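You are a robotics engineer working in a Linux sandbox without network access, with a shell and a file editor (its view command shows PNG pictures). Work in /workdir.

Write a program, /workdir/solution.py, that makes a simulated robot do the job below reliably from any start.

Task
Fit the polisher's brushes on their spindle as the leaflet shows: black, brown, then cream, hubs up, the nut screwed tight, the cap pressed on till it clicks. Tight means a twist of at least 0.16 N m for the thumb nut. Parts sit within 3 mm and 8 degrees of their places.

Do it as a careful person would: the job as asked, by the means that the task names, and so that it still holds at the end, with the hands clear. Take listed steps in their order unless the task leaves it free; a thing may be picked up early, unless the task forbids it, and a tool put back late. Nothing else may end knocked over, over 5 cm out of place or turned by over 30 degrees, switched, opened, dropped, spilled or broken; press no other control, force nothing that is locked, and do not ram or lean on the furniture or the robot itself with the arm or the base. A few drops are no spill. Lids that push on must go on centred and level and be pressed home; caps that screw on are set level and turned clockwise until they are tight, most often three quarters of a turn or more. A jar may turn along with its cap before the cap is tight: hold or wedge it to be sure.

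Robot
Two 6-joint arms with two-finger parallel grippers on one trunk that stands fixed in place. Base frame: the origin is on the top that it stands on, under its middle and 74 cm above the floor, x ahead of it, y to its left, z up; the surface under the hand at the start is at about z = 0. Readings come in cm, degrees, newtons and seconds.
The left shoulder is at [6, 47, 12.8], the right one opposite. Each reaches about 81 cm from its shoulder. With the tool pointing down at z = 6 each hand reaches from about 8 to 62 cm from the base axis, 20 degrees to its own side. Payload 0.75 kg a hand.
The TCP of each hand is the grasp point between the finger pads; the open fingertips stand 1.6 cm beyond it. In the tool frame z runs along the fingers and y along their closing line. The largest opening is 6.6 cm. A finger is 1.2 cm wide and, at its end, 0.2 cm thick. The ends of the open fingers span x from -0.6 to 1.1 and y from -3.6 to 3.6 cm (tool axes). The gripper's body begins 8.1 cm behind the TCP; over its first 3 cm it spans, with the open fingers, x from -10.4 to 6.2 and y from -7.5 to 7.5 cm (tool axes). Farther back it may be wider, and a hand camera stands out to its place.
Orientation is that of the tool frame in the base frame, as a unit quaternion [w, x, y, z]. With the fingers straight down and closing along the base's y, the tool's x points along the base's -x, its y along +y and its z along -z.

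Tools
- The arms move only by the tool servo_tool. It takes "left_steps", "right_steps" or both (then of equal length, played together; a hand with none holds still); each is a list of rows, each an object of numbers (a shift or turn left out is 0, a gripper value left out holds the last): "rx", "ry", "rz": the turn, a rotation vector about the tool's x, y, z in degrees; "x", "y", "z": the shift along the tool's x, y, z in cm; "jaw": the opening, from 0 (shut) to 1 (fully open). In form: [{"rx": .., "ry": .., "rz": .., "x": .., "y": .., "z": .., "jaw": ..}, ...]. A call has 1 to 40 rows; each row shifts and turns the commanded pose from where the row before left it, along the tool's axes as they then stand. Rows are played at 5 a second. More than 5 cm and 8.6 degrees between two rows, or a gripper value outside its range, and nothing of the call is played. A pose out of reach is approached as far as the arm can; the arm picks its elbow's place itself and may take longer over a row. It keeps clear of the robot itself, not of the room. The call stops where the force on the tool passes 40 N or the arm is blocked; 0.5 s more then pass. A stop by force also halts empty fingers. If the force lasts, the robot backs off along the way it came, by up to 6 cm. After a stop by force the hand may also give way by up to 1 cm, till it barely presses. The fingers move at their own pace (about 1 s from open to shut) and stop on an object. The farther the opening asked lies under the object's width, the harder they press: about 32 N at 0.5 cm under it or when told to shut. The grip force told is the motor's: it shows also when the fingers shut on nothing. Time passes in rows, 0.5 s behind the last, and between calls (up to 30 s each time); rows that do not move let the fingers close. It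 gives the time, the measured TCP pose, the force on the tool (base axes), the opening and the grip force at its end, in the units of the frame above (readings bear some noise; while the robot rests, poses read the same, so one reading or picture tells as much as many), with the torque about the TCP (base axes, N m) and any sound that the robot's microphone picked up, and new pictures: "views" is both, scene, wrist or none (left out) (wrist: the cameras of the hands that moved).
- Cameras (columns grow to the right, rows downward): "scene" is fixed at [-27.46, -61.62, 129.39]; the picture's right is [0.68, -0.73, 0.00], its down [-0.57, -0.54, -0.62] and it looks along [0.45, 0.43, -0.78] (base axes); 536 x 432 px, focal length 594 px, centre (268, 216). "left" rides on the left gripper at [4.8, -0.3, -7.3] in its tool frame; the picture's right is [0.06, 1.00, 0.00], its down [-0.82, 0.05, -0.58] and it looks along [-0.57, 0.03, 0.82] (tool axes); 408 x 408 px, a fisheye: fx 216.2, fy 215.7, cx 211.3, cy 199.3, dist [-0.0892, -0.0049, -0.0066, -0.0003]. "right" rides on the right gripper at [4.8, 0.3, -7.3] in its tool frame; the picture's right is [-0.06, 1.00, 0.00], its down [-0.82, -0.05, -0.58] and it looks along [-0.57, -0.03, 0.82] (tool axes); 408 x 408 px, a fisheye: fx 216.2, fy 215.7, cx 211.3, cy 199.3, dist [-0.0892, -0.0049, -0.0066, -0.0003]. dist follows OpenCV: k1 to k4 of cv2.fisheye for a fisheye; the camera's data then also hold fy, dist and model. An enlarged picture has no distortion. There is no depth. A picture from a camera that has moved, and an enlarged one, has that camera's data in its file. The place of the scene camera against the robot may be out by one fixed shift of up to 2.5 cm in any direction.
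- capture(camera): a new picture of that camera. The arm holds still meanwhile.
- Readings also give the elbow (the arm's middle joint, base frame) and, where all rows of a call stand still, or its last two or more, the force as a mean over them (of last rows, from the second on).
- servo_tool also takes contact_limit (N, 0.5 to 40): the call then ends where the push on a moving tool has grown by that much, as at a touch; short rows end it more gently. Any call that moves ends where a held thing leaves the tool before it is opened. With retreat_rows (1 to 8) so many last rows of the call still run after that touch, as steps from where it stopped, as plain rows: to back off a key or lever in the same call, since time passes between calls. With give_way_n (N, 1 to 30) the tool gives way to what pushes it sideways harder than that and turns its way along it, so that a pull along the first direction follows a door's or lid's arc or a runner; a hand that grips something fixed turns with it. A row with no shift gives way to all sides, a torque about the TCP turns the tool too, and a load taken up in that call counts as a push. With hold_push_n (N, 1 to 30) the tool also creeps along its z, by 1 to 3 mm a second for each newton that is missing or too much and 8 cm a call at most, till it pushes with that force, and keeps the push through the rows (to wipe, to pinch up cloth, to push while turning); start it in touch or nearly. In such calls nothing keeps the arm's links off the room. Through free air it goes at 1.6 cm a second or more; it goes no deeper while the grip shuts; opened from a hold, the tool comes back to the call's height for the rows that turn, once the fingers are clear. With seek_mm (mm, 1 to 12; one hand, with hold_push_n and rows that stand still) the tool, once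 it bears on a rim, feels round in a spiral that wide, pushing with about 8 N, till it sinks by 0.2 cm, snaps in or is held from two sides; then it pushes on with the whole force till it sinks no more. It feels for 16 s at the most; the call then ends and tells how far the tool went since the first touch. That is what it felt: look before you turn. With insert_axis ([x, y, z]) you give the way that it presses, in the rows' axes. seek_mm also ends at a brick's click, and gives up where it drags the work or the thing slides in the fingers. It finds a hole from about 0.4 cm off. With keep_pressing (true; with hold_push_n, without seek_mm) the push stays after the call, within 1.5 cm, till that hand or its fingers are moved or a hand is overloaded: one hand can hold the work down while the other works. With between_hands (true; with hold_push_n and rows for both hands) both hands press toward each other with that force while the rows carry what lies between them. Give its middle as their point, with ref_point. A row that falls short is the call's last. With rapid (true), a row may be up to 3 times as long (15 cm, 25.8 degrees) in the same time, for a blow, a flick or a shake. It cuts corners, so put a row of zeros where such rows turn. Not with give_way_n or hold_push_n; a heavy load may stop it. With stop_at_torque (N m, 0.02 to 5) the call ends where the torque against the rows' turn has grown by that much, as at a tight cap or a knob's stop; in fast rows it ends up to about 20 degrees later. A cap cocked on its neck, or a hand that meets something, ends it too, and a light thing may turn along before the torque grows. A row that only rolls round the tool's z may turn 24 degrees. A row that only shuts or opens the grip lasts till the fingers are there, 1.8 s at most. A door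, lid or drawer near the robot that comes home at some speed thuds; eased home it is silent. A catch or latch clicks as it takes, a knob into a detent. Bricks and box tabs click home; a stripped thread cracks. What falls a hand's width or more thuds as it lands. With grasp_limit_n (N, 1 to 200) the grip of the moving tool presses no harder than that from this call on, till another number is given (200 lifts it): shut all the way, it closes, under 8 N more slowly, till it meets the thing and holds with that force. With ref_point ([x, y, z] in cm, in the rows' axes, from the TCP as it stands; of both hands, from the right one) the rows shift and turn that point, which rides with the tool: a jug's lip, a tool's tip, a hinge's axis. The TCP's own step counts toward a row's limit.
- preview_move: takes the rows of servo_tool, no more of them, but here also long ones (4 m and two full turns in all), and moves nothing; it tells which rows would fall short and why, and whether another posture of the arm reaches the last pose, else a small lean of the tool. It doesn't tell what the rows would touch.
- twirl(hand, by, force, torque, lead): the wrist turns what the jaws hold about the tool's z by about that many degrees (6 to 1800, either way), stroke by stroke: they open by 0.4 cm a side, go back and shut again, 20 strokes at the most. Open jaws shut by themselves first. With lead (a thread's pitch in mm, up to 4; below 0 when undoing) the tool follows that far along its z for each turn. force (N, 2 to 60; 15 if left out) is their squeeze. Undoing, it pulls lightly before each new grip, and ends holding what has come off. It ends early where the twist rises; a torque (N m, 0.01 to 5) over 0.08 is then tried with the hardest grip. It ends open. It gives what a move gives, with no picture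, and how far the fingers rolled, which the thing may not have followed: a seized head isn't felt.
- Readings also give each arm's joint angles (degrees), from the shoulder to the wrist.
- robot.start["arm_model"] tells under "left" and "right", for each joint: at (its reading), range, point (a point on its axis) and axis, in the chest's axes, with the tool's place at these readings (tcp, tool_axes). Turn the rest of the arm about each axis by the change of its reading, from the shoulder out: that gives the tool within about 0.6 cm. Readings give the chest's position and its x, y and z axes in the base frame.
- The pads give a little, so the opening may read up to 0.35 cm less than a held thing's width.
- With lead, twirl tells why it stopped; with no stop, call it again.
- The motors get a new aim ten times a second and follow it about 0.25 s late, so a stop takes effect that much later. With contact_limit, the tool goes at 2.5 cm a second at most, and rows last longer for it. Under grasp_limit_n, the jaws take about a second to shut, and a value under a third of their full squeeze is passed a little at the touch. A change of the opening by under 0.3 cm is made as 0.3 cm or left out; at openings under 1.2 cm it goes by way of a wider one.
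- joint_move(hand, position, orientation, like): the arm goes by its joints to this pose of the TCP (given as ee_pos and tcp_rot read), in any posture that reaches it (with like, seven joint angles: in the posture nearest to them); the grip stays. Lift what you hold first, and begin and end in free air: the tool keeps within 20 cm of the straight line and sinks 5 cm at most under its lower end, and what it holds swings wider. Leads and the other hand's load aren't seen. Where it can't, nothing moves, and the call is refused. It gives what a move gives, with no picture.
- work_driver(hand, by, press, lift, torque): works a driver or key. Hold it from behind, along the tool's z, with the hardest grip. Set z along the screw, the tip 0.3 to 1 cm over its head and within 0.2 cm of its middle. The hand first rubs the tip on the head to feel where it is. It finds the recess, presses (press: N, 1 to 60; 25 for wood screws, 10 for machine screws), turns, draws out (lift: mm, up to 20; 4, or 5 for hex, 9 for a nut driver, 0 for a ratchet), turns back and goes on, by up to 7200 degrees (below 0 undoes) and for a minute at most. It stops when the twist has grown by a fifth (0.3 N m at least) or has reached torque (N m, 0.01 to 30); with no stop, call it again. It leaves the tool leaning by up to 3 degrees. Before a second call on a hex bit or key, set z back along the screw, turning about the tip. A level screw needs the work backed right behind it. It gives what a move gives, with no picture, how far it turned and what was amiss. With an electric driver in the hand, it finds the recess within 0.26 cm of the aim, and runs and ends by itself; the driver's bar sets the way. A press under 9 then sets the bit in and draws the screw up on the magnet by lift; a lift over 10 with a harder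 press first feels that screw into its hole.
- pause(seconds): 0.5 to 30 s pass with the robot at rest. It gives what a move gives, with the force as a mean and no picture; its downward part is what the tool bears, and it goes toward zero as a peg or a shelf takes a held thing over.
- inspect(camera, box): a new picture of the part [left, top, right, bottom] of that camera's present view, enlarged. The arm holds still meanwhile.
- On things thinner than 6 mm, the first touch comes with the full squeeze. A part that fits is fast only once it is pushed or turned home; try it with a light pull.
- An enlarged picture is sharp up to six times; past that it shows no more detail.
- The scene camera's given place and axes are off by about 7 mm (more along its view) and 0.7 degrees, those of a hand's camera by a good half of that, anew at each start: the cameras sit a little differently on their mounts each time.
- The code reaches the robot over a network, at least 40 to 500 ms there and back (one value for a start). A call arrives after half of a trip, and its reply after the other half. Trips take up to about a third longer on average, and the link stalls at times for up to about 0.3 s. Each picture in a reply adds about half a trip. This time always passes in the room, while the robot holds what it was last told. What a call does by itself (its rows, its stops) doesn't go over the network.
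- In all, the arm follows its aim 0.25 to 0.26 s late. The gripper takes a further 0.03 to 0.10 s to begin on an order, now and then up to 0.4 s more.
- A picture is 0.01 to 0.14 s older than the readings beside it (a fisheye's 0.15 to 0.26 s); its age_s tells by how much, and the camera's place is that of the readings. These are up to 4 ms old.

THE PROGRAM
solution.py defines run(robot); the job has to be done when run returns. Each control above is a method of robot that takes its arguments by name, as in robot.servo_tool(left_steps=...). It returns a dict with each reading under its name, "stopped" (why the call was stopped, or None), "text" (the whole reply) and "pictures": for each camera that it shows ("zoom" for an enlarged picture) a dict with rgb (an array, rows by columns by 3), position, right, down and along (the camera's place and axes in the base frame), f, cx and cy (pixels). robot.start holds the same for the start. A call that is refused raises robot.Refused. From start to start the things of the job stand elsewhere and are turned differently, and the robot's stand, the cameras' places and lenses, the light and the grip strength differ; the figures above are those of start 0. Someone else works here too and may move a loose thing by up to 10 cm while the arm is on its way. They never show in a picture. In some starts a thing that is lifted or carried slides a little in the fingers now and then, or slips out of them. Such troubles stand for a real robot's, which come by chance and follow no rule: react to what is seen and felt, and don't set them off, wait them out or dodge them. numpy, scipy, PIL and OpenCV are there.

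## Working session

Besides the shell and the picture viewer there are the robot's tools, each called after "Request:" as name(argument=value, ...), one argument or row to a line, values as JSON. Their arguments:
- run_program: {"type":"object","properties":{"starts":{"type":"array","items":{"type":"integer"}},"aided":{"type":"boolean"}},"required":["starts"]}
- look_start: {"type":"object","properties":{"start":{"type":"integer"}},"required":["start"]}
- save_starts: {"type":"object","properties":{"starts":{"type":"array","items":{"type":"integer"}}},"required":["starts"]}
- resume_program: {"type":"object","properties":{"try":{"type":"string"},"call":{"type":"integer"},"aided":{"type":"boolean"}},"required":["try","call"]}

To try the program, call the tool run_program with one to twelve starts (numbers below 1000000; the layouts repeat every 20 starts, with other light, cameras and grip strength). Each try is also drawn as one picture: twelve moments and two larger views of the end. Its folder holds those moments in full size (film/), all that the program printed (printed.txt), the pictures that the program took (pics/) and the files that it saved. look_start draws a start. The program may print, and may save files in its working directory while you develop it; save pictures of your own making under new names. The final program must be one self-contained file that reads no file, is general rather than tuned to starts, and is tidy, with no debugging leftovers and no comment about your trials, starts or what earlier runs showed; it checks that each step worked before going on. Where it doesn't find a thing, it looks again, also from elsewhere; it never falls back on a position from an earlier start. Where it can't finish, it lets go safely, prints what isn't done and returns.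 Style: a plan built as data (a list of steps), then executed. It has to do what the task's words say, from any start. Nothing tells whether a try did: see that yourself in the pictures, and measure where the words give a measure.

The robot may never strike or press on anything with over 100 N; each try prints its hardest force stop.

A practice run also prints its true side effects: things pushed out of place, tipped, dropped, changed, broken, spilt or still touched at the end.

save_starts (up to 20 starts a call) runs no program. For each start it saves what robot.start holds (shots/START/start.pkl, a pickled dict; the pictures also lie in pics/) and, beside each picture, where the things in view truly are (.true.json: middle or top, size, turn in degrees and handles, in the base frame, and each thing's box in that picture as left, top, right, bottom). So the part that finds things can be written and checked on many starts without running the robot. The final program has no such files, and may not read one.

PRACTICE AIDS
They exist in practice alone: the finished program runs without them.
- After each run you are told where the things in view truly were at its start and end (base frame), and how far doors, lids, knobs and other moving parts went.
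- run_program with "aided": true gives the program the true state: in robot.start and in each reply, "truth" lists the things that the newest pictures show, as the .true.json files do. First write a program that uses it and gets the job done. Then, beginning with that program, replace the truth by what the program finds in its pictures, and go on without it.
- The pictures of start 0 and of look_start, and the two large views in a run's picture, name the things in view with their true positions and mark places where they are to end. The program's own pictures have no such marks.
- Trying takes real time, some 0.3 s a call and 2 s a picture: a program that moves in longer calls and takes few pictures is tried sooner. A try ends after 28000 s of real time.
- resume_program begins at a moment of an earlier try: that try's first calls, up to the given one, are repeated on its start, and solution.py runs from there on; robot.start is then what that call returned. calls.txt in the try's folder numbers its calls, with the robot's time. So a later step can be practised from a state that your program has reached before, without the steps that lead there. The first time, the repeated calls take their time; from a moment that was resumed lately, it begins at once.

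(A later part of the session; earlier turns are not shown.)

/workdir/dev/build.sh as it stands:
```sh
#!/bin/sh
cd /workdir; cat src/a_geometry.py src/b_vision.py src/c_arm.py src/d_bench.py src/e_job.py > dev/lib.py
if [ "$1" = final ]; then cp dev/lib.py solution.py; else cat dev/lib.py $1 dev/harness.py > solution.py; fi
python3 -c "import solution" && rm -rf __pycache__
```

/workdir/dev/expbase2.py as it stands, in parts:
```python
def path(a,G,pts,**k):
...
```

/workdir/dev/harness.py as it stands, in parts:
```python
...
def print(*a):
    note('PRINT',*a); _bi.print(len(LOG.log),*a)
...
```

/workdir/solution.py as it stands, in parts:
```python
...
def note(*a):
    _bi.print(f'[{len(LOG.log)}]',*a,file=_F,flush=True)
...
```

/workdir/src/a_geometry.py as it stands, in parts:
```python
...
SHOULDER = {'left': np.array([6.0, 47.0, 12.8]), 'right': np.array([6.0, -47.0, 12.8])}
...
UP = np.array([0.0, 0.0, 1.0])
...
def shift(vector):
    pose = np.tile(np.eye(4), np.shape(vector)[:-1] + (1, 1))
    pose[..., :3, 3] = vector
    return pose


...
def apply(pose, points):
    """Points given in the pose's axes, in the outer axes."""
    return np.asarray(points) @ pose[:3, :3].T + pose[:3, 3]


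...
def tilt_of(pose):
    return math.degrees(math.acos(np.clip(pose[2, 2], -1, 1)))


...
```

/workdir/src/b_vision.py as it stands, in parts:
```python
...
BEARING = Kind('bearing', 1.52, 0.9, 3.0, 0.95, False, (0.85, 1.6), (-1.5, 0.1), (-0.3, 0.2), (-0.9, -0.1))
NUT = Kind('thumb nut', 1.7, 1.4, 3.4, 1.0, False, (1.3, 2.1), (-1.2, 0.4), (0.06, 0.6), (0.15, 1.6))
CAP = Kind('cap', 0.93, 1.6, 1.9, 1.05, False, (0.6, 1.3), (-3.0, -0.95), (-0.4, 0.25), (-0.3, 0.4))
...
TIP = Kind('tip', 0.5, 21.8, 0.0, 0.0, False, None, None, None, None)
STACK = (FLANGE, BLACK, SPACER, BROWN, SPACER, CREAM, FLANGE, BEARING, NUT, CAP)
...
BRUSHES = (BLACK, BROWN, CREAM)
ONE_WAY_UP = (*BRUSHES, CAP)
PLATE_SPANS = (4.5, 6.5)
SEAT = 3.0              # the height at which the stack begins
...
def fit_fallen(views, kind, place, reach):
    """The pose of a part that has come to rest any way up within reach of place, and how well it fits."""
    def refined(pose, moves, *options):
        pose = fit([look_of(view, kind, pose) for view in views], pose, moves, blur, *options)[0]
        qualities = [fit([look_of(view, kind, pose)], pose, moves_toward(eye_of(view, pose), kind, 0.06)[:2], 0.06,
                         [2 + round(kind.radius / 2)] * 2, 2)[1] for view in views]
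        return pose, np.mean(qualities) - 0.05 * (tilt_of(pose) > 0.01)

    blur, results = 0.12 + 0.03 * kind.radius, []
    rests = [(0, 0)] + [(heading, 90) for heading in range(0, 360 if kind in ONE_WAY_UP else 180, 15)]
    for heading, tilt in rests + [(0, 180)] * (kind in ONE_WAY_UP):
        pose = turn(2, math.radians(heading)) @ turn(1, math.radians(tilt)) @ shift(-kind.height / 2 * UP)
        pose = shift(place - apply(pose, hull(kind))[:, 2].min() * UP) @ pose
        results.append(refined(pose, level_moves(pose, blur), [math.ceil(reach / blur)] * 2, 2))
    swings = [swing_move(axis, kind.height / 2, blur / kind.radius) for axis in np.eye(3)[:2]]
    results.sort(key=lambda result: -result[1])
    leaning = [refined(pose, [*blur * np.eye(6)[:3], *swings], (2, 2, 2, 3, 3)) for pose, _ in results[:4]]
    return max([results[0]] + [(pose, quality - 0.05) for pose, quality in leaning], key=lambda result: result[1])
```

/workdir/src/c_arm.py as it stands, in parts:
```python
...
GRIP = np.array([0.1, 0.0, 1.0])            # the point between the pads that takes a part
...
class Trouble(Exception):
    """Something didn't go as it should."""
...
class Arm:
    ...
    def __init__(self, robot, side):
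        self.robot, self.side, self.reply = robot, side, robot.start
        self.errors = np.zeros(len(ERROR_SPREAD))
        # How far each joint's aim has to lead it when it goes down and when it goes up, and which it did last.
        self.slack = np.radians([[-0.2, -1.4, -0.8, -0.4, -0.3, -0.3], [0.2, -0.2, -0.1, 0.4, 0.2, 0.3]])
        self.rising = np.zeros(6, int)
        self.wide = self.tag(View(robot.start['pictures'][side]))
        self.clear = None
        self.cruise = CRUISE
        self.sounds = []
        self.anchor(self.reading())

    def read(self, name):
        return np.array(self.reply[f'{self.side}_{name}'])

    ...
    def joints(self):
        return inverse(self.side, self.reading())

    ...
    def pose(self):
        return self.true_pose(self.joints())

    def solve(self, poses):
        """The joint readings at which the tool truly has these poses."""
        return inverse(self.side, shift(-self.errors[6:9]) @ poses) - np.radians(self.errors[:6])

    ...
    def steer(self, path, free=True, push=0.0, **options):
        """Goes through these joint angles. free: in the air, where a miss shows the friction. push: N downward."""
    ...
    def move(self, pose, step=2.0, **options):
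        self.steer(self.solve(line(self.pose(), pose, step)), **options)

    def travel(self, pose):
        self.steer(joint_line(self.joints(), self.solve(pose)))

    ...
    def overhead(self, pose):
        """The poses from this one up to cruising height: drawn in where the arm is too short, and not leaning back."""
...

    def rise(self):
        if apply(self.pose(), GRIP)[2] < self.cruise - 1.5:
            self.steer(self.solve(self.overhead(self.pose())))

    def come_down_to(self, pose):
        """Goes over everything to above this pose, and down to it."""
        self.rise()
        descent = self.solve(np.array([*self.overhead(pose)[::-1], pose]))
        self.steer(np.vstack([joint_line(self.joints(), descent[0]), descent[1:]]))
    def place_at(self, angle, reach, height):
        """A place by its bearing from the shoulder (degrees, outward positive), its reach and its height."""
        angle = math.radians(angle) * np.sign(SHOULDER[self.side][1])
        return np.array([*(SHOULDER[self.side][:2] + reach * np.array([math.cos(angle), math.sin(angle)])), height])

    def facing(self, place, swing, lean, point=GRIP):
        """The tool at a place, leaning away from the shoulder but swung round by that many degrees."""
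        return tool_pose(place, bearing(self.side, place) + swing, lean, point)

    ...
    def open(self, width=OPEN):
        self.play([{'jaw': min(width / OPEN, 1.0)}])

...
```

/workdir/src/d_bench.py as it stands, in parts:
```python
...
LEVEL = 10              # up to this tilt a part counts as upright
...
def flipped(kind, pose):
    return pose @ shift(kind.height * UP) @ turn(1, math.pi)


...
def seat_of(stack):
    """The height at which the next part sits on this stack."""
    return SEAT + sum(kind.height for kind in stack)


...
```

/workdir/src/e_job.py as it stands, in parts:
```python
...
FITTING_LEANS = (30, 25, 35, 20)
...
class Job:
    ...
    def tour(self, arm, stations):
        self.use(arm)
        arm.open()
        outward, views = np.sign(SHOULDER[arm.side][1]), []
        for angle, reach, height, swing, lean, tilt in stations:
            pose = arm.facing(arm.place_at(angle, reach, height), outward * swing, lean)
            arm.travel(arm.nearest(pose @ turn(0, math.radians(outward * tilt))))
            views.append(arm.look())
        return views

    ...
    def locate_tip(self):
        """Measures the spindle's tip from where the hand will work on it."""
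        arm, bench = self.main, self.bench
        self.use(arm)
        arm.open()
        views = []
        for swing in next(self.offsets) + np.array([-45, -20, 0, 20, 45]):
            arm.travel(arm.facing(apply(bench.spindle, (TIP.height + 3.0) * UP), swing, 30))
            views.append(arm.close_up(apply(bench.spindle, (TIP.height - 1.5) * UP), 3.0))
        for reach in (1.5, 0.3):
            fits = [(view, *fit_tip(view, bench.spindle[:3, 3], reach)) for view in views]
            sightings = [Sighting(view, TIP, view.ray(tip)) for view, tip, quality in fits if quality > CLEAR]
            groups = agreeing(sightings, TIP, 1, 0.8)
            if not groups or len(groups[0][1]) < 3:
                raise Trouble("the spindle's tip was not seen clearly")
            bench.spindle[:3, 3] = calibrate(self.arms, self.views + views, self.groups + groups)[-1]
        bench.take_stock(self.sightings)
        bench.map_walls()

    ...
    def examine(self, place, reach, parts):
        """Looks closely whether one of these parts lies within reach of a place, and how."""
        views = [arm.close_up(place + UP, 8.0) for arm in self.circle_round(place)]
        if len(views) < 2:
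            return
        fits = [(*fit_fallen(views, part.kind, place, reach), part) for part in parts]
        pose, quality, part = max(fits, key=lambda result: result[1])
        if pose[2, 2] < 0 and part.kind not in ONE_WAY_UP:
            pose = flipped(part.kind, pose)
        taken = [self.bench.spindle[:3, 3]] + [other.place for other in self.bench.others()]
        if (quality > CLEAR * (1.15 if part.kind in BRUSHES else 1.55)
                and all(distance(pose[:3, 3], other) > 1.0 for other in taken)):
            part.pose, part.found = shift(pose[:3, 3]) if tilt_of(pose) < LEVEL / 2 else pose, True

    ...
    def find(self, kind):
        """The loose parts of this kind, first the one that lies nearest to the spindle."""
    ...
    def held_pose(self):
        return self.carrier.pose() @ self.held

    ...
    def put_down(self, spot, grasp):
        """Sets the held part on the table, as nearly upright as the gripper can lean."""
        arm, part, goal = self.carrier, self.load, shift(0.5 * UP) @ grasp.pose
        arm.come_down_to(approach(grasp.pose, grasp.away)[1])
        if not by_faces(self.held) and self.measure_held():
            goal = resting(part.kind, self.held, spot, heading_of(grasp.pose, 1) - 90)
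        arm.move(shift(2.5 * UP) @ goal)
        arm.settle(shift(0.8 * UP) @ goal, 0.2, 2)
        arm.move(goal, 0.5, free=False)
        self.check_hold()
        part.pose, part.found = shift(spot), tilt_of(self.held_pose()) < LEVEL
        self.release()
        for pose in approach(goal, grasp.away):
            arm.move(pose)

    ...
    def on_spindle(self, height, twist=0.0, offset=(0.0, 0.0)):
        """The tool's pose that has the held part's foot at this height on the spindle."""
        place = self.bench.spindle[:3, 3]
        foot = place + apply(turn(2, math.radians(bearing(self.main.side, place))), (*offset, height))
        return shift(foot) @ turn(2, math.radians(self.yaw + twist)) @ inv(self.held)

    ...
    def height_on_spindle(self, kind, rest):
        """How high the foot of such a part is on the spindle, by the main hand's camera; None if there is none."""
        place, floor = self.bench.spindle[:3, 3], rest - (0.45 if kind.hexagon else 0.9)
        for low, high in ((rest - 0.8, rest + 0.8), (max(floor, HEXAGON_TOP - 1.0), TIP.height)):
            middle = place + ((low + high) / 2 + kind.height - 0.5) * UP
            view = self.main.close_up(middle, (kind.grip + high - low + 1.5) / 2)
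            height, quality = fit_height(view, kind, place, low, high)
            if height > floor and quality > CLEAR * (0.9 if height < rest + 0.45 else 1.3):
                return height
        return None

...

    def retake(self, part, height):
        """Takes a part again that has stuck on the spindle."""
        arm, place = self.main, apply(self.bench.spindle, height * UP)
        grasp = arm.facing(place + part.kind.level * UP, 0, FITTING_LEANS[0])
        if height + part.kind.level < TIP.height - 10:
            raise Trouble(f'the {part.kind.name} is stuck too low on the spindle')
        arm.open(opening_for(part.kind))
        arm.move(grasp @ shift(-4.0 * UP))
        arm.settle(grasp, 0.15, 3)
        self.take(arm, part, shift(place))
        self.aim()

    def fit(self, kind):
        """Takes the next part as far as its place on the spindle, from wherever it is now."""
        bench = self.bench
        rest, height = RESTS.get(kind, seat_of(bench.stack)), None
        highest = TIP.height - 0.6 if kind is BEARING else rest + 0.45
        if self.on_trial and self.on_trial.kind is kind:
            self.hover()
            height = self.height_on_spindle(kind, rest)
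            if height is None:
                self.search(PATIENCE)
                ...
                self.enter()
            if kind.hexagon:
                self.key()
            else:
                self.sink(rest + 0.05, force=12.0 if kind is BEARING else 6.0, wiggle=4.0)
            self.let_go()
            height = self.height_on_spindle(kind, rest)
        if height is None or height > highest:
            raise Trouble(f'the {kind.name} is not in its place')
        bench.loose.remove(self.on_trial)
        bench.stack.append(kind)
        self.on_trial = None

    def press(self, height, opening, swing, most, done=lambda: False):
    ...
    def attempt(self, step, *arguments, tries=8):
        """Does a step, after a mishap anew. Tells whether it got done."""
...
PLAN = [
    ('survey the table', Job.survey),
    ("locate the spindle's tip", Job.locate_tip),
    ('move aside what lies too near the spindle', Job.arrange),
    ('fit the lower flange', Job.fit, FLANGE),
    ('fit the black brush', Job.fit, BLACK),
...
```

```bash
cd /workdir && cat > dev/ed.py <<'E'
def edit(path, pairs):
    s=open(path).read()
    for a,b in pairs:
        assert s.count(a)==1,(path,a,s.count(a))
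        s=s.replace(a,b)
    open(path,'w').write(s)
E
python3 - <<'E'
import sys; sys.path.insert(0,'dev')
from ed import edit
edit('src/b_vision.py',[
("ONE_WAY_UP = (*BRUSHES, CAP)\n","UNLIKE_FACES = (*BRUSHES, CAP)      # a picture tells which way up these are\nONE_WAY_UP = (*UNLIKE_FACES, BEARING, NUT)\n"),
("range(0, 360 if kind in ONE_WAY_UP else 180, 15)","range(0, 360 if kind in UNLIKE_FACES else 180, 15)"),
("rests + [(0, 180)] * (kind in ONE_WAY_UP)","rests + [(0, 180)] * (kind in UNLIKE_FACES)"),
])
edit('src/c_arm.py',[
("""    def rise(self):
        if apply(self.pose(), GRIP)[2] < self.cruise - 1.5:
            self.steer(self.solve(self.overhead(self.pose())))
""","""    def rise(self):
        \"\"\"Goes up to cruising height; from behind the trunk also to the front, with the hand drawn in.\"\"\"
        if apply(self.pose(), GRIP)[2] < self.cruise - 1.5:
            self.steer(self.solve(self.overhead(self.pose())))
        waist = math.degrees(self.joints()[0]) * self.outward
        for angle in (waist, -70) if waist < -92 else ():
            self.travel(self.facing(self.place_at(angle, 28, self.cruise), 0, 10))
"""),
("""        angle = math.radians(angle) * np.sign(SHOULDER[self.side][1])
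""","""        angle = math.radians(angle) * self.outward
"""),
("""        self.robot, self.side, self.reply = robot, side, robot.start
""","""        self.robot, self.side, self.reply = robot, side, robot.start
        self.outward = np.sign(SHOULDER[side][1])
"""),
])
edit('src/e_job.py',[
("""        outward, views = np.sign(SHOULDER[arm.side][1]), []
""","""        views = []
"""),
("reach, height), outward * swing, lean)","reach, height), arm.outward * swing, lean)"),
("math.radians(outward * tilt)","math.radians(arm.outward * tilt)"),
("""        if pose[2, 2] < 0 and part.kind not in ONE_WAY_UP:
""","""        likely_axis = UP if part.pose is None else part.pose[:3, 2] + 0.5 * UP
        if part.kind not in UNLIKE_FACES and pose[:3, 2] @ likely_axis < 0:
"""),
("""        part.pose, part.found = shift(spot), tilt_of(self.held_pose()) < LEVEL
""","""        part.found = tilt_of(self.held_pose()) < LEVEL
        part.pose = shift(spot) if part.found else self.held_pose()
"""),
("""        place, floor = self.bench.spindle[:3, 3], rest - (0.45 if kind.hexagon else 0.9)
""","""        place = self.bench.spindle[:3, 3]
        floor = (rest if kind.hexagon else seat_of(STACK[:STACK.index(kind)])) - 0.45
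"""),
("""    def retake(self, part, height):
        \"\"\"Takes a part again that has stuck on the spindle.\"\"\"
        arm, place = self.main, apply(self.bench.spindle, height * UP)
        grasp = arm.facing(place + part.kind.level * UP, 0, FITTING_LEANS[0])
""","""    def retake(self, part, height, lean=FITTING_LEANS[0]):
        \"\"\"Takes a part again that is on the spindle at this height.\"\"\"
        arm, place = self.main, apply(self.bench.spindle, height * UP)
        grasp = arm.facing(place + part.kind.level * UP, 0, lean)
"""),
("""    def fit(self, kind):
""","""    def take_off(self, part, height):
        \"\"\"Lifts a part off the spindle that is upside down, with the hand leaning so that it can turn it far.\"\"\"
        arm = self.main
        self.retake(part, height, 45)
        arm.move(shift((TIP.height + 1.5 - height) * UP) @ arm.pose(), 0.5, free=False)
        self.held, self.on_trial = flipped(part.kind, self.held), None

    def fit(self, kind):
"""),
("""            raise Trouble(f'the {kind.name} is not in its place')
""","""            raise Trouble(f'the {kind.name} is not in its place')
        if kind is NUT and height < rest - 0.5:
            self.take_off(self.on_trial, height)
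            raise Trouble("the nut's thread does not take this way up")
"""),
])
E
cat > dev/x_invert.py <<'E'

# ---- dev experiment: from 7 parts on, turn the bearing and the nut upside down first
def run(robot):
    st = dict(robot.pause(seconds=0.5)); st['pictures'] = {s: robot.capture(camera=s)['pictures'][s] for s in SHOULDER}
    robot.start = st
    job = Job(robot); b = job.bench
    job.attempt(Job.survey)
    b.stack = list(STACK[:7]); b.loose = b.loose[7:]
    job.attempt(Job.locate_tip)
    for p in b.loose:
        if p.kind in (BEARING, NUT) and p.found: p.pose = flipped(p.kind, p.pose)
    for name, *step in PLAN[10:]:
        if not job.attempt(*step): print('Not done', name); break
    job.attempt(Job.withdraw)
E
sh dev/build.sh dev/x_invert.py; grep -n "height flange 17" runs/035_start116/notes.txt | cut -c1-100; grep -A1 "height flange 17" runs/035_start116/notes.txt | cut -c1-100;  sed -n '395,410p' runs/035_start116/calls.txt | cut -c1-110
```

```text
129:[363]   height flange 17.1 -> 17.06 q 0.5 ([35.8, -9.0, 17.6], 90.0, 0)
[363]   height flange 17.1 -> 17.06 q 0.5 ([35.8, -9.0, 17.6], 90.0, 0)
[364] pick bearing right [ 27.53 -14.67   0.  ] lean 35 slant 35 swing -24 
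395 620.1 s servo_tool
396 621.2 s servo_tool
397 622.3 s servo_tool
398 623.4 s servo_tool
399 624.7 s servo_tool
400 625.6 s servo_tool
401 627.1 s servo_tool
402 628.6 s servo_tool
403 628.8 s inspect
404 631.4 s servo_tool
405 632.3 s joint_move
406 633.4 s servo_tool
407 637.1 s servo_tool
408 637.2 s inspect
409 638.9 s servo_tool
410 640.4 s servo_tool
```

Request:
resume_program(
  try="035_start116",
  call=363,
  aided=true,
)

```text
start 116: the program ran to its end; ended at 2081 s after 583 calls; force stops 0; side effects: none; picture: runs/036_start116/film.png
truly, at the start (base frame, cm): brush flange middle [15.5, -2.3, 0.5], turned -147.0 degrees; wheel brush middle [40.5, 9.8, 1.8], turned 52.0 degrees; spacer ring middle [32.9, 31.1, 0.6], turned -67.0 degrees; wheel brush middle [44.8, -32.4, 1.8], turned 131.0 degrees; spacer ring middle [39.5, -18.4, 0.6], turned -159.0 degrees; wheel brush middle [45.3, 26.4, 1.8], turned 125.0 degrees; brush flange middle [43.8, -49.5, 0.5], turned 36.0 degrees; ball bearing middle [28.1, -14.5, 0.5], turned 164.0 degrees; thumb nut middle [43.4, -8.5, 0.7], turned -74.0 degrees; end cap middle [34.3, -19.4, 0.8], turned 30.0 degrees
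truly, at the end (base frame, cm): wheel brush middle [35.8, -9.0, 5.7], turned 30.0 degrees; wheel brush middle [35.8, -9.0, 10.5], turned 150.0 degrees; wheel brush middle [35.8, -9.0, 15.3], turned 29.0 degrees; brush flange middle [35.8, -9.0, 17.6], turned 90.0 degrees; ball bearing middle [28.1, -14.5, 0.5], turned 164.0 degrees; thumb nut middle [20.7, -9.8, 0.7], turned 5.0 degrees; end cap middle [34.3, -19.4, 0.8], turned 30.0 degrees
76 Mishap: the spindle was not found.
148 Mishap: the spindle was not found.
220 Mishap: the spindle was not found.
292 Mishap: the spindle was not found.
364 Mishap: the spindle was not found.
436 Mishap: the spindle was not found.
508 Mishap: the spindle was not found.
580 Mishap: the spindle was not found.
 _run(LOG)
         ~~~~^^^^^
  File "solution.py", line 1659, in run
    job.attempt(Job.locate_tip)
    ~~~~~~~~~~~^^^^^^^^^^^^^^^^
  File "solution.py", line 1615, in attempt
    step(self, *arguments)
    ~~~~^^^^^^^^^^^^^^^^^^
  File "solution.py", line 1697, in g
    r=f(self,*a,**k)
  File "solution.py", line 1134, in locate_tip
    self.use(arm)
    ~~~~~~~~^^^^^
  File "solution.py", line 1094, in use
    arm.rise()
    ^^^^^^^^
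AttributeError: 'NoneType' object has no attribute 'rise'

cpu 687 calls 583
```

```bash
cd /workdir && cat > dev/x_invert.py <<'E'

# ---- dev experiment: have the bearing and the nut turned upside down before they are fitted
XI = set()
_fit = Job.fit
def fit_(job, kind):
    if kind in (BEARING, NUT) and kind not in XI:
        part = job.find(kind)[0]
        XI.add(kind); part.pose = flipped(kind, part.pose); note('INVERT', kind.name)
    _fit(job, kind)
fit_.__name__ = 'fit'
Job.fit = fit_
E
sh dev/build.sh dev/x_invert.py; diff bak/src8/e_job.py src/e_job.py | grep -c '^[<>]'; grep -n "take_off\|UNLIKE" solution.py | cut -c1-120
```

```text
70
158:UNLIKE_FACES = (*BRUSHES, CAP)      # a picture tells which way up these are
159:ONE_WAY_UP = (*UNLIKE_FACES, BEARING, NUT)
475:    rests = [(0, 0)] + [(heading, 90) for heading in range(0, 360 if kind in UNLIKE_FACES else 180, 15)]
476:    for heading, tilt in rests + [(0, 180)] * (kind in UNLIKE_FACES):
1171:        if part.kind not in UNLIKE_FACES and pose[:3, 2] @ likely_axis < 0:
1479:    def take_off(self, part, height):
1516:            self.take_off(self.on_trial, height)
```

Request:
run_program(
  starts=[116,118,103,108],
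  aided=true,
)

```text
start 116: the program ran to its end; ended at 2381 s after 1372 calls; force stops 0; side effects: none; picture: runs/037_start116/film.png
truly, at the start (base frame, cm): brush flange middle [15.5, -2.3, 0.5], turned -147.0 degrees; wheel brush middle [40.5, 9.8, 1.8], turned 52.0 degrees; spacer ring middle [32.9, 31.1, 0.6], turned -67.0 degrees; wheel brush middle [44.8, -32.4, 1.8], turned 131.0 degrees; spacer ring middle [39.5, -18.4, 0.6], turned -159.0 degrees; wheel brush middle [45.3, 26.4, 1.8], turned 125.0 degrees; brush flange middle [43.8, -49.5, 0.5], turned 36.0 degrees; ball bearing middle [28.1, -14.5, 0.5], turned 164.0 degrees; thumb nut middle [43.4, -8.5, 0.7], turned -74.0 degrees; end cap middle [34.3, -19.4, 0.8], turned 30.0 degrees
truly, at the end (base frame, cm): wheel brush middle [35.8, -9.0, 5.7], turned 29.0 degrees; wheel brush middle [35.8, -9.0, 10.5], turned 149.0 degrees; wheel brush middle [35.8, -9.0, 15.3], turned 87.0 degrees; brush flange middle [35.8, -9.0, 17.5], turned 90.0 degrees; ball bearing middle [35.8, -9.0, 18.4], turned -95.0 degrees; thumb nut middle [35.8, -9.0, 19.7], turned 135.0 degrees; end cap middle [35.8, -9.0, 21.6], turned 64.0 degrees
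632 Mishap: the bearing cannot be brought within reach.
669 Mishap: no hand can get at the bearing.
759 Mishap: the bearing is not in the fingers.
1035 Mishap: the nut's thread does not take this way up.
1368 All steps are done.
cpu 147 calls 1372

start 118: the program ran to its end; ended at 1838 s after 1058 calls; force stops 0; side effects: none; picture: runs/037_start118/film.png
truly, at the start (base frame, cm): brush flange middle [13.4, 4.9, 0.5], turned -68.0 degrees; wheel brush middle [45.9, 7.4, 1.8], turned 24.0 degrees; spacer ring middle [17.3, 12.8, 0.6], turned 73.0 degrees; wheel brush middle [58.4, -6.5, 1.8], turned 4.0 degrees; spacer ring middle [37.8, -11.5, 0.6], turned 164.0 degrees; wheel brush middle [61.8, 13.7, 1.8], turned 30.0 degrees; brush flange middle [29.8, -19.8, 0.5], turned 92.0 degrees; ball bearing middle [34.2, 9.3, 0.5], turned 7.0 degrees; thumb nut middle [26.0, 23.6, 0.7], turned 66.0 degrees; end cap middle [27.3, 4.1, 0.8], turned 120.0 degrees; leaflet middle [61.6, -36.2, 13.3], turned -100.0 degrees
truly, at the end (base frame, cm): brush flange middle [35.8, 1.0, 17.5], turned -30.0 degrees; wheel brush middle [35.8, 1.0, 5.7], turned 29.0 degrees; wheel brush middle [35.8, 1.0, 10.5], turned -29.0 degrees; wheel brush middle [35.8, 1.0, 15.3], turned 29.0 degrees; ball bearing middle [35.8, 1.0, 18.4], turned 136.0 degrees; thumb nut middle [35.8, 1.0, 19.7], turned -128.0 degrees; end cap middle [35.8, 1.0, 21.6], turned 142.0 degrees; leaflet middle [61.6, -36.2, 13.3], turned -100.0 degrees
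244 Mishap: the spacer is not in the fingers.
771 Mishap: the nut's thread does not take this way up.
1054 All steps are done.
cpu 74 calls 1058

start 103: the program ran to its end; ended at 2082 s after 1108 calls; force stops 0; side effects: none; picture: runs/037_start103/film.png
truly, at the start (base frame, cm): brush flange middle [14.9, 29.2, 0.5], turned -46.0 degrees; wheel brush middle [43.6, 30.5, 1.8], turned 117.0 degrees; spacer ring middle [31.0, 33.2, 0.6], turned -11.0 degrees; wheel brush middle [50.3, 3.3, 1.8], turned -52.0 degrees; spacer ring middle [30.6, -30.9, 0.6], turned -26.0 degrees; wheel brush middle [10.2, 14.8, 1.8], turned -65.0 degrees; brush flange middle [32.9, -2.1, 0.5], turned 15.0 degrees; ball bearing middle [28.3, 8.9, 0.5], turned 3.0 degrees; thumb nut middle [18.6, -6.0, 0.7], turned -41.0 degrees; end cap middle [23.6, 2.3, 0.8], turned 179.0 degrees
truly, at the end (base frame, cm): brush flange middle [35.8, 11.0, 17.5], turned -90.0 degrees; wheel brush middle [35.8, 11.0, 5.7], turned 90.0 degrees; wheel brush middle [35.8, 11.0, 10.5], turned -25.0 degrees; spacer ring middle [35.8, 11.0, 12.9], turned 29.0 degrees; wheel brush middle [35.8, 11.0, 15.3], turned -31.0 degrees; ball bearing middle [35.8, 11.0, 18.4], turned 42.0 degrees; thumb nut middle [35.8, 11.0, 19.7], turned -93.0 degrees; end cap middle [35.8, 11.0, 21.6], turned -162.0 degrees
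569 Mishap: the bearing cannot be brought within reach.
828 Mishap: the nut's thread does not take this way up.
1104 All steps are done.
cpu 93 calls 1108

start 108: the program ran to its end; ended at 2307 s after 1103 calls; force stops 0; side effects: none; picture: runs/037_start108/film.png
truly, at the start (base frame, cm): brush flange middle [48.2, 5.4, 0.5], turned 94.0 degrees; wheel brush middle [52.9, 23.6, 1.8], turned -14.0 degrees; spacer ring middle [23.5, 9.5, 0.6], turned 70.0 degrees; wheel brush middle [26.1, -28.0, 1.8], turned -33.0 degrees; spacer ring middle [45.0, -1.5, 0.6], turned 171.0 degrees; wheel brush middle [32.8, 20.1, 1.8], turned 111.0 degrees; brush flange middle [22.9, 2.8, 0.5], turned 173.0 degrees; ball bearing middle [34.0, -8.9, 0.5], turned 15.0 degrees; thumb nut middle [20.7, -6.6, 0.7], turned -101.0 degrees; end cap middle [28.1, -10.6, 0.8], turned -41.0 degrees; leaflet middle [62.3, -34.4, 13.3], turned -102.0 degrees
truly, at the end (base frame, cm): brush flange middle [30.8, 1.0, 17.6], turned 89.0 degrees; wheel brush middle [30.8, 1.0, 5.7], turned -30.0 degrees; wheel brush middle [30.8, 1.0, 10.5], turned 31.0 degrees; wheel brush middle [30.8, 1.0, 15.3], turned 91.0 degrees; ball bearing middle [16.7, 8.0, 1.5], turned 162.0 degrees; thumb nut middle [42.4, 29.7, 0.7], turned -51.0 degrees; end cap middle [46.7, 43.7, 0.8], turned -9.0 degrees
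616 Mishap: the bearing cannot be brought within reach.
845 Mishap: the bearing was not found.
1101 Mishap: the bearing was not found.
1101 Mishap: the bearing was not found.
1101 Mishap: the bearing was not found.
1101 Mishap: the bearing was not found.
1101 Mishap: the bearing was not found.
1101 Mishap: the bearing was not found.
1101 Not done: fit the bearing; press the bearing home; set the thumb nut on; screw the thumb nut tight; set the cap on; press the cap till it clicks.
cpu 207 calls 1103
```

```bash
cd /workdir && for s in 116 118 103 108; do echo == $s; sed -n '/INVERT bearing/,/INVERT thumb/p' runs/037_start$s/notes.txt | grep "fallen\|put \|height\|sink 18\|push" | head -26 | sed 's/  */ /g' | cut -c1-140; done
```

```text
== 116
[385] put bearing right [ 44. -60. 0.]
[419] fallen bearing [ 63.87 -27.61 0. ] 1.79 3 -> [ 62.67 -29.64 2.02] tilt 74.5 head -16 q 0.33 ([43.8, -60.6, 1.5], -142.0, 90)
[443] fallen bearing [ 65.94 -13.91 0. ] 1.34 2 -> [ 63.99 -13.36 2.07] tilt 77.5 head 114 q 0.32 ([43.8, -60.6, 1.5], -142.0, 90)
[451] fallen bearing [-4.67 5.22 0. ] 3.09 2 -> [-4.92 2.07 1.52] tilt 90.0 head 0 q 0.32 ([43.8, -60.6, 1.5], -142.0, 90)
[464] fallen bearing [ -7.95 -26.35 0. ] 2.05 3 -> [-10.3 -28.13 1. ] tilt 71.3 head 90 q 0.33 ([43.8, -60.6, 1.5], -142.0, 90)
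[494] fallen bearing [-7.59 12.8 0. ] 2.12 3 -> [-7.06 13.83 1.52] tilt 90.0 head 0 q 0.22 ([43.8, -60.6, 1.5], -142.0, 90)
[507] fallen bearing [-7.11 19.06 0. ] 1.51 3 -> [-6.78 19.95 1.43] tilt 113.1 head 0 q 0.15 ([43.8, -60.6, 1.5], -142.0, 90)
[520] fallen bearing [35.14 -9.02 18. ] 2.5 3 -> [ 33.95 -10.74 18.99] tilt 83.8 head 58 q 0.23 ([43.8, -60.6, 1.5], -142.0, 90)
[531] fallen bearing [35.14 -9.02 15.75] 5.25 3 -> [ 33.48 -13.29 17.12] tilt 77.6 head 163 q 0.23 ([43.8, -60.6, 1.5], -142.0, 90)
[542] fallen bearing [35.14 -9.02 0.35] 6.5 3 -> [30.86 -6.01 1.84] tilt 78.8 head 0 q 0.3 ([43.8, -60.6, 1.5], -142.0, 90)
[571] fallen bearing [ 43.25 -60.25 0. ] 1.22 3 -> [ 43.18 -60.62 1.89] tilt 90.0 head 129 q 0.46 ([43.8, -60.6, 1.5], -142.0, 90)
[583] fallen bearing [-6. -1.38 0. ] 1.07 3 -> [-5.42 -1.22 1.52] tilt 90.0 head 30 q 0.27 ([43.8, -60.6, 1.5], -142.0, 90)
[616] fallen bearing [-6. 2. 0.] 1.42 3 -> [-4.96 2.43 1.52] tilt 90.0 head 165 q 0.32 ([43.8, -60.6, 1.5], -142.0, 90)
[632] fallen bearing [-5.49 49.52 0. ] 1.62 3 -> [-4.78 51.71 0.99] tilt 92.9 head 86 q 0.14 ([43.8, -60.6, 1.5], -142.0, 90)
[657] fallen bearing [ 63.92 -27.14 0. ] 1.94 3 -> [ 62.68 -29.45 1.85] tilt 102.5 head 165 q 0.21 ([43.8, -60.6, 1.5], -142.0, 90)
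[669] fallen bearing [ 4.12 -36.25 0. ] 1.07 3 -> [ 4.97 -36.45 1.07] tilt 81.9 head 90 q 0.47 ([43.8, -60.6, 1.5], -142.0, 90)
[699] fallen bearing [ 0.48 -56.33 0. ] 1.74 3 -> [ 2.7 -58.04 1.52] tilt 90.0 head 90 q 0.2 ([43.8, -60.6, 1.5], -142.0, 90)
[734] fallen bearing [-4.44 5.58 0. ] 3.48 4 -> [-2.38 5.57 2.05] tilt 90.0 head 156 q 0.12 ([43.8, -60.6, 1.5], -142.0, 90)
[743] fallen bearing [ 61.25 -15.62 0. ] 1.2 2 -> [ 61.78 -16.96 1.19] tilt 108.6 head 178 q 0.49 ([43.8, -60.6, 1.5], -142.0, 90)
[810] fallen bearing [-4.79 5.04 0. ] 3.38 4 -> [-7.02 1.33 1.52] tilt 90.0 head 0 q 0.22 ([43.8, -60.6, 1.5], -142.0, 90)
[825] fallen bearing [-6. -1.38 0. ] 1.07 3 -> [-6. -1.5 1.85] tilt 90.0 head 36 q 0.19 ([43.8, -60.6, 1.5], -142.0, 90)
[836] fallen bearing [ 43.08 -60.54 0. ] 1.18 3 -> [ 43.28 -60.69 1.77] tilt 90.0 head 126 q 0.51 ([43.8, -60.6, 1.5], -142.0, 90)
[851] put bearing right [ 40. -26. 0.]
[896] sink 18.55 0 [0 0] True [ 0.08 -0.01 18.51] [-1.2 -1.3 10.9]
[900] height bearing 18.5 -> 18.62 q 0.56 ([35.8, -9.0, 19.0], -95.0, 180)
[905] height bearing 18.5 -> 18.62 q 0.62 ([35.8, -9.0, 19.0], -95.0, 180)
== 118
[493] put bearing left [28. 14. 0.]
[526] fallen bearing [-3.8 -6.73 0. ] 3.12 3 -> [ 0.27 -4.91 1.16] tilt 77.5 head 90 q 0.3 ([27.8, 13.8, 1.5], 66.0, 90)
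[540] fallen bearing [28. 13.38 0. ] 1.07 3 -> [28.16 13.79 1.52] tilt 90.0 head 156 q 0.49 ([27.8, 13.8, 1.5], 66.0, 90)
[555] put bearing left [22. 10. 0.]
[588] fallen bearing [21.14 9.82 0. ] 1.62 3 -> [21.19 9.66 0.45] tilt 0.0 head 0 q 0.77 None
[620] push 9.0 [35.69 1.18 19.62] [ 3.3 -5.5 6.8]
[621] sink 18.55 0 [0 0] True [-0.06 -0.01 18.55] [ 5.1 -7. 3.8]
[625] height bearing 18.5 -> 18.83 q 0.63 ([35.8, 1.0, 19.3], 136.0, 178)
[630] height bearing 18.5 -> 18.82 q 0.57 ([35.8, 1.0, 19.3], 136.0, 178)
[638] push 8 [36.04 0.87 19.63] [ 2.2 -3.8 5.5]
[639] push 12 [36.03 0.89 19.25] [-2.7 5.4 9.8]
[640] push 12 [36.03 0.9 19.21] [ 6. -7.9 11.8]
[641] push 16 [36.08 0.81 18.8 ] [-4.4 6.6 13.8]
[642] push 16 [36.01 0.92 18.77] [ 6.4 -9.1 14.3]
[643] push 20 [36.01 0.94 18.74] [-3.4 3.9 20.7]
[644] push 24 [36.02 0.94 18.73] [-5.2 5.8 25.1]
[645] push 28 [36.03 0.94 18.72] [-2.3 2.9 32. ]
[646] push 32 [36.03 0.94 18.72] [-0.8 0.9 37.4]
[650] height bearing 18.0 -> 18.04 q 0.64 ([35.8, 1.0, 18.4], 136.0, 180)
== 103
[372] put bearing left [46. 44. 0.]
[404] fallen bearing [46. 44.38 0. ] 1.07 3 -> [46.37 44.29 1.64] tilt 93.1 head 142 q 0.43 ([47.0, 44.0, 1.5], 53.0, 90)
[428] fallen bearing [-3.91 -5.59 0. ] 3.5 2 -> [-2.92 -5.92 1.52] tilt 90.0 head 0 q 0.38 ([47.0, 44.0, 1.5], 53.0, 90)
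[443] fallen bearing [-1.39 56.13 0. ] 1.45 3 -> [-0.57 56.26 1.07] tilt 83.8 head 135 q 0.44 ([47.0, 44.0, 1.5], 53.0, 90)
[474] fallen bearing [35.51 11.3 18. ] 2.5 3 -> [37.79 9.72 18.45] tilt 0.0 head 0 q 0.14 ([47.0, 44.0, 1.5], 53.0, 90)
[485] fallen bearing [35.51 11.3 15.75] 5.25 3 -> [34.3 15.04 17.27] tilt 90.0 head 15 q 0.3 ([47.0, 44.0, 1.5], 53.0, 90)
[496] fallen bearing [35.51 11.3 0.35] 6.5 3 -> [32.31 16.51 0.8 ] tilt 0.0 head 0 q 0.25 ([47.0, 44.0, 1.5], 53.0, 90)
[522] fallen bearing [-5.42 -5.79 0. ] 1.18 2 -> [-4.21 -4.07 1.52] tilt 90.0 head 0 q 0.37 ([47.0, 44.0, 1.5], 53.0, 90)
[536] fallen bearing [-5. -7.38 0. ] 1.07 3 -> [-6.11 -5.63 1.89] tilt 112.9 head 2 q 0.21 ([47.0, 44.0, 1.5], 53.0, 90)
[607] fallen bearing [46.83 44.75 0. ] 1.16 3 -> [46.33 44.35 1.69] tilt 90.0 head 144 q 0.52 ([47.0, 44.0, 1.5], 53.0, 90)
[622] put bearing left [40. 26. 0.]
[662] sink 18.55 0 [0 0] True [ 0.06 -0.03 18.38] [-0.4 -0.6 11.7]
[666] height bearing 18.5 -> 18.46 q 0.63 ([35.8, 11.0, 18.8], 42.0, 180)
[671] height bearing 18.5 -> 18.53 q 0.59 ([35.8, 11.0, 18.8], 42.0, 180)
[681] push 8 [35.52 11.28 19.18] [ 3.5 -5.6 7.4]
[682] push 12 [35.46 11.31 19.14] [ 3.4 -6. 10.8]
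[683] push 16 [35.44 11.34 19.11] [ 3.3 -5.1 13.6]
[684] push 20 [35.46 11.31 18.75] [-1.2 -0.7 19. ]
[685] push 20 [35.47 11.31 18.77] [ 4.3 -6.7 17.1]
[686] push 24 [35.46 11.32 18.75] [ 4.3 -6. 21.9]
[687] push 28 [35.45 11.3 18.74] [ 3.1 -6.2 25.8]
[688] push 32 [35.45 11.31 18.73] [-4.5 3.2 28.2]
[692] height bearing 18.0 -> 17.97 q 0.63 ([35.8, 11.0, 18.4], 42.0, 179)
== 108
[426] put bearing left [16. 8. 0.]
[457] fallen bearing [-4.95 -4.08 0. ] 1.86 2 -> [-3.75 -1.98 2.05] tilt 83.8 head 1 q 0.35 ([16.7, 8.0, 1.5], 162.0, 90)
[470] fallen bearing [16.75 8.25 0. ] 1.14 3 -> [16.49 8.33 1.93] tilt 90.0 head 71 q 0.43 ([16.7, 8.0, 1.5], 162.0, 90)
[502] fallen bearing [-6.12 -6.53 0. ] 4.25 3 -> [-1.35 -1.83 2. ] tilt 63.9 head 82 q 0.32 ([16.7, 8.0, 1.5], 162.0, 90)
[515] fallen bearing [-10.3 -12.72 0. ] 1.85 3 -> [-12.08 -11.51 0.97] tilt 102.3 head 179 q 0.13 ([16.7, 8.0, 1.5], 162.0, 90)
[529] fallen bearing [ 7.79 -36.04 0. ] 2.78 3 -> [ 8.17 -36.24 1.8 ] tilt 77.5 head 90 q 0.26 ([16.7, 8.0, 1.5], 162.0, 90)
[559] fallen bearing [30.38 1.26 18. ] 2.5 3 -> [30.38 3.58 19.52] tilt 90.0 head 75 q 0.24 ([16.7, 8.0, 1.5], 162.0, 90)
[570] fallen bearing [30.38 1.26 15.75] 5.25 3 -> [28.11 5.24 17.27] tilt 90.0 head 30 q 0.27 ([16.7, 8.0, 1.5], 162.0, 90)
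[581] fallen bearing [30.38 1.26 0.35] 6.5 3 -> [27.49 7.5 1.35] tilt 96.2 head 91 q 0.32 ([16.7, 8.0, 1.5], 162.0, 90)
[643] fallen bearing [-5.95 54.61 0. ] 1.25 3 -> [-4.86 52.95 1.77] tilt 90.0 head 91 q 0.27 ([16.7, 8.0, 1.5], 162.0, 90)
[658] fallen bearing [-1.67 54.92 0. ] 1.29 3 -> [-0.51 56.25 1.52] tilt 90.0 head 135 q 0.28 ([16.7, 8.0, 1.5], 162.0, 90)
[690] fallen bearing [ 3.14 -36.12 0. ] 2.41 3 -> [ 3.3 -36.29 1.52] tilt 90.0 head 90 q 0.27 ([16.7, 8.0, 1.5], 162.0, 90)
[707] fallen bearing [-11.12 32.85 0. ] 3.15 3 -> [-11.57 32.72 1.05] tilt 109.7 head -1 q 0.31 ([16.7, 8.0, 1.5], 162.0, 90)
[746] fallen bearing [30.38 1.26 18. ] 2.5 3 -> [30.54 0.98 18.45] tilt 0.0 head 0 q 0.23 ([16.7, 8.0, 1.5], 162.0, 90)
[757] fallen bearing [30.38 1.26 15.75] 5.25 3 -> [31.58 2.87 17.27] tilt 90.0 head 60 q 0.24 ([16.7, 8.0, 1.5], 162.0, 90)
[768] fallen bearing [30.38 1.26 0.35] 6.5 3 -> [27.23 7.47 1.87] tilt 90.0 head 90 q 0.4 ([16.7, 8.0, 1.5], 162.0, 90)
[797] fallen bearing [16.38 8.5 0. ] 1.07 3 -> [16.42 8.32 1.97] tilt 93.1 head 71 q 0.39 ([16.7, 8.0, 1.5], 162.0, 90)
[811] fallen bearing [-11.25 38.38 0. ] 1.07 3 -> [-11.21 36.94 1.71] tilt 67.1 head 178 q 0.26 ([16.7, 8.0, 1.5], 162.0, 90)
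[845] fallen bearing [-11.12 23.88 0. ] 2.69 3 -> [-11.59 23.38 1.52] tilt 90.0 head 165 q 0.13 ([16.7, 8.0, 1.5], 162.0, 90)
[866] fallen bearing [-3.1 -5.71 0. ] 1.59 2 -> [-1.78 -3.3 1.46] tilt 66.9 head 0 q 0.38 ([16.7, 8.0, 1.5], 162.0, 90)
[879] fallen bearing [-11.25 24.5 0. ] 6.0 3 -> [-11.6 30. 1.28] tilt 108.7 head 0 q 0.29 ([16.7, 8.0, 1.5], 162.0, 90)
[916] fallen bearing [-5.28 -5.48 0. ] 3.41 4 -> [-1.46 -1.43 1.57] tilt 64.0 head 77 q 0.23 ([16.7, 8.0, 1.5], 162.0, 90)
[931] fallen bearing [-11.11 38.6 0. ] 1.25 3 -> [-11.32 39.72 1.51] tilt 110.0 head 0 q 0.34 ([16.7, 8.0, 1.5], 162.0, 90)
[947] fallen bearing [-10.75 -32.38 0. ] 1.35 3 -> [-11.77 -32.66 2.04] tilt 108.4 head -179 q 0.18 ([16.7, 8.0, 1.5], 162.0, 90)
[976] fallen bearing [ 4.38 -36.5 0. ] 1.07 3 -> [ 3.28 -36.32 1.57] tilt 81.9 head 90 q 0.26 ([16.7, 8.0, 1.5], 162.0, 90)
[997] fallen bearing [-10.75 -29. 0. ] 1.42 3 -> [-11.33 -27.23 1.52] tilt 90.0 head 0 q 0.18 ([16.7, 8.0, 1.5], 162.0, 90)
```

```bash
cd /workdir && cat dev/m8.py | head -50; for s in 116 118 103; do echo == $s; sed -n '/INVERT thumb/,$p' runs/037_start$s/notes.txt | grep "fallen\|put \|height thumb\|held thumb" | head -22 | sed 's/  */ /g' | cut -c1-130 | grep -v "held.*tilt [0-2]\.[0-9] "; done
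```

```text
# m8 RUN S:CALL,... [refit]  overlays of fallen fits
exec(open('dev/ov.py').read().split("if __name__=='__main__':\n    ims")[0])
ims=[]
for sc in sys.argv[2].split(','):
    s,c=map(int,sc.split(':'))
    for n in notes(int(sys.argv[1]),s,['fallen']):
        if n['call']!=c: continue
        k=n['k']; P,q=n['res'],n['q']
        if len(sys.argv)>3: P,q=fit_fallen(n['views'],k,n['guess'],n['reach']); print(sc,k.name,apply(P,k.height/2*UP),round(tilt_of(P)),'q %.2f'%q)
        for v in n['views']:
            im=draw(v,[(apply(P,pts(outline(k,eye_of(v,P)))),(255,0,255))])
            if k not in BRUSHES:
                u=v.project(apply(P,k.height/2*UP)).astype(int); h=100; u=np.clip(u,h,im.shape[0]-h); im=im[u[1]-h:u[1]+h,u[0]-h:u[0]+h]
            ims.append((f'{sc} {q:.2f}',im))
sheet(ims,'dev/s.png',6,290)
== 116
[940] put thumb nut right [ 40. -26. 0.]
[943] held thumb nut d [-0.19 -0.22 0.31] at [ 33.22 -26.06 7.46] tilt 87.6 yaw 29.0 q 0.65 ([34.4, -26.1, 7.5], -91.0, 90)
[972] fallen thumb nut [ 40.16 -26.23 0. ] 1.79 3 -> [ 39.99 -26.19 1.7 ] tilt 90.0 head 0 q 0.6 ([40.6, -26.2, 1.7], -91.0, 90)
[986] put thumb nut right [ 40. -26. 0.]
[989] held thumb nut d [ 0.02 -0.19 -0.12] at [ 38.13 -30.01 6.39] tilt 7.0 yaw 3.5 q 0.61 ([38.8, -29.8, 7.1], -16.0, 175)
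[1028] height thumb nut 19.9 -> 18.88 q 0.63 ([35.8, -9.1, 19.6], 21.0, 180)
[1036] put thumb nut right [ 40. -26. 0.]
[1039] held thumb nut d [ 0.02 -0.05 -0.12] at [ 45.96 -26.22 7.72] tilt 95.3 yaw 33.6 q 0.64 ([45.8, -26.2, 7.6], -81.0, 96)
[1069] fallen thumb nut [ 40.18 -25.77 0. ] 1.87 3 -> [ 40.1 -25.77 1.7 ] tilt 90.0 head 0 q 0.59 ([40.6, -25.8, 1.7], -90.0, 90)
[1083] put thumb nut right [ 40. -26. 0.]
[1128] height thumb nut 19.9 -> 19.92 q 0.66 ([35.8, -9.0, 20.6], 134.0, 0)
[1320] height thumb nut 19.0 -> 19.04 q 0.62 ([35.8, -9.0, 19.7], 135.0, 0)
== 118
[676] put thumb nut left [22. 10. 0.]
[679] held thumb nut d [ 0.1 -0.02 0.08] at [23.18 17.01 6.77] tilt 90.2 yaw 51.6 q 0.64 ([22.9, 16.6, 6.7], -8.0, 90)
[708] fallen thumb nut [22.21 10.04 0. ] 1.77 3 -> [22.3 10.24 2.04] tilt 88.3 head 81 q 0.55 ([21.9, 10.3, 1.7], -8.0, 90)
[724] put thumb nut left [22. 10. 0.]
[765] height thumb nut 19.9 -> 18.9 q 0.63 ([35.8, 1.0, 19.6], -9.0, 180)
[772] put thumb nut left [22. 10. 0.]
[775] held thumb nut d [0.02 0.04 0.1 ] at [21.24 3.99 8.05] tilt 94.9 yaw 48.3 q 0.61 ([21.1, 5.0, 8.1], -14.0, 95)
[805] fallen thumb nut [21.75 10.01 0. ] 1.81 3 -> [21.7 9.92 1.87] tilt 90.0 head 81 q 0.53 ([21.4, 10.1, 1.7], -9.0, 90)
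[819] put thumb nut left [22. 10. 0.]
[861] height thumb nut 19.9 -> 19.92 q 0.62 ([35.8, 1.0, 20.6], -130.0, 0)
[999] height thumb nut 19.0 -> 18.98 q 0.63 ([35.8, 1.0, 19.7], -128.0, 0)
== 103
[707] put thumb nut left [40. 26. 0.]
[710] held thumb nut d [-0.15 0.2 0.17] at [36.96 32.38 7.24] tilt 88.5 yaw 26.0 q 0.68 ([37.8, 31.6, 7.3], -154.0, 90)
[739] fallen thumb nut [40.96 26.51 0. ] 1.85 3 -> [41.08 26.51 1.7 ] tilt 90.0 head 120 q 0.57 ([41.4, 26.2, 1.7], -153.0, 90)
[753] put thumb nut left [40. 26. 0.]
[785] fallen thumb nut [40.53 27.73 0. ] 1.99 3 -> [40.65 27.73 0.7 ] tilt 0.0 head 0 q 0.78 ([41.0, 27.5, 0.7], -179.0, 180)
[820] height thumb nut 19.9 -> 18.88 q 0.64 ([35.8, 11.0, 19.6], 175.0, 180)
[829] put thumb nut left [40. 26. 0.]
[832] held thumb nut d [-0.17 0.05 0. ] at [45.81 26.07 7.74] tilt 95.5 yaw 26.0 q 0.63 ([45.6, 25.7, 7.7], -96.0, 96)
[861] fallen thumb nut [40.17 25.6 0. ] 1.88 3 -> [40.17 25.72 1.87] tilt 90.0 head -179 q 0.51 ([40.7, 25.4, 1.7], -90.0, 90)
[874] put thumb nut left [40. 26. 0.]
[918] height thumb nut 19.9 -> 19.99 q 0.59 ([35.8, 11.0, 20.6], -94.0, 0)
[1050] height thumb nut 19.0 -> 19.0 q 0.6 ([35.8, 11.0, 19.7], -93.0, 0)
```

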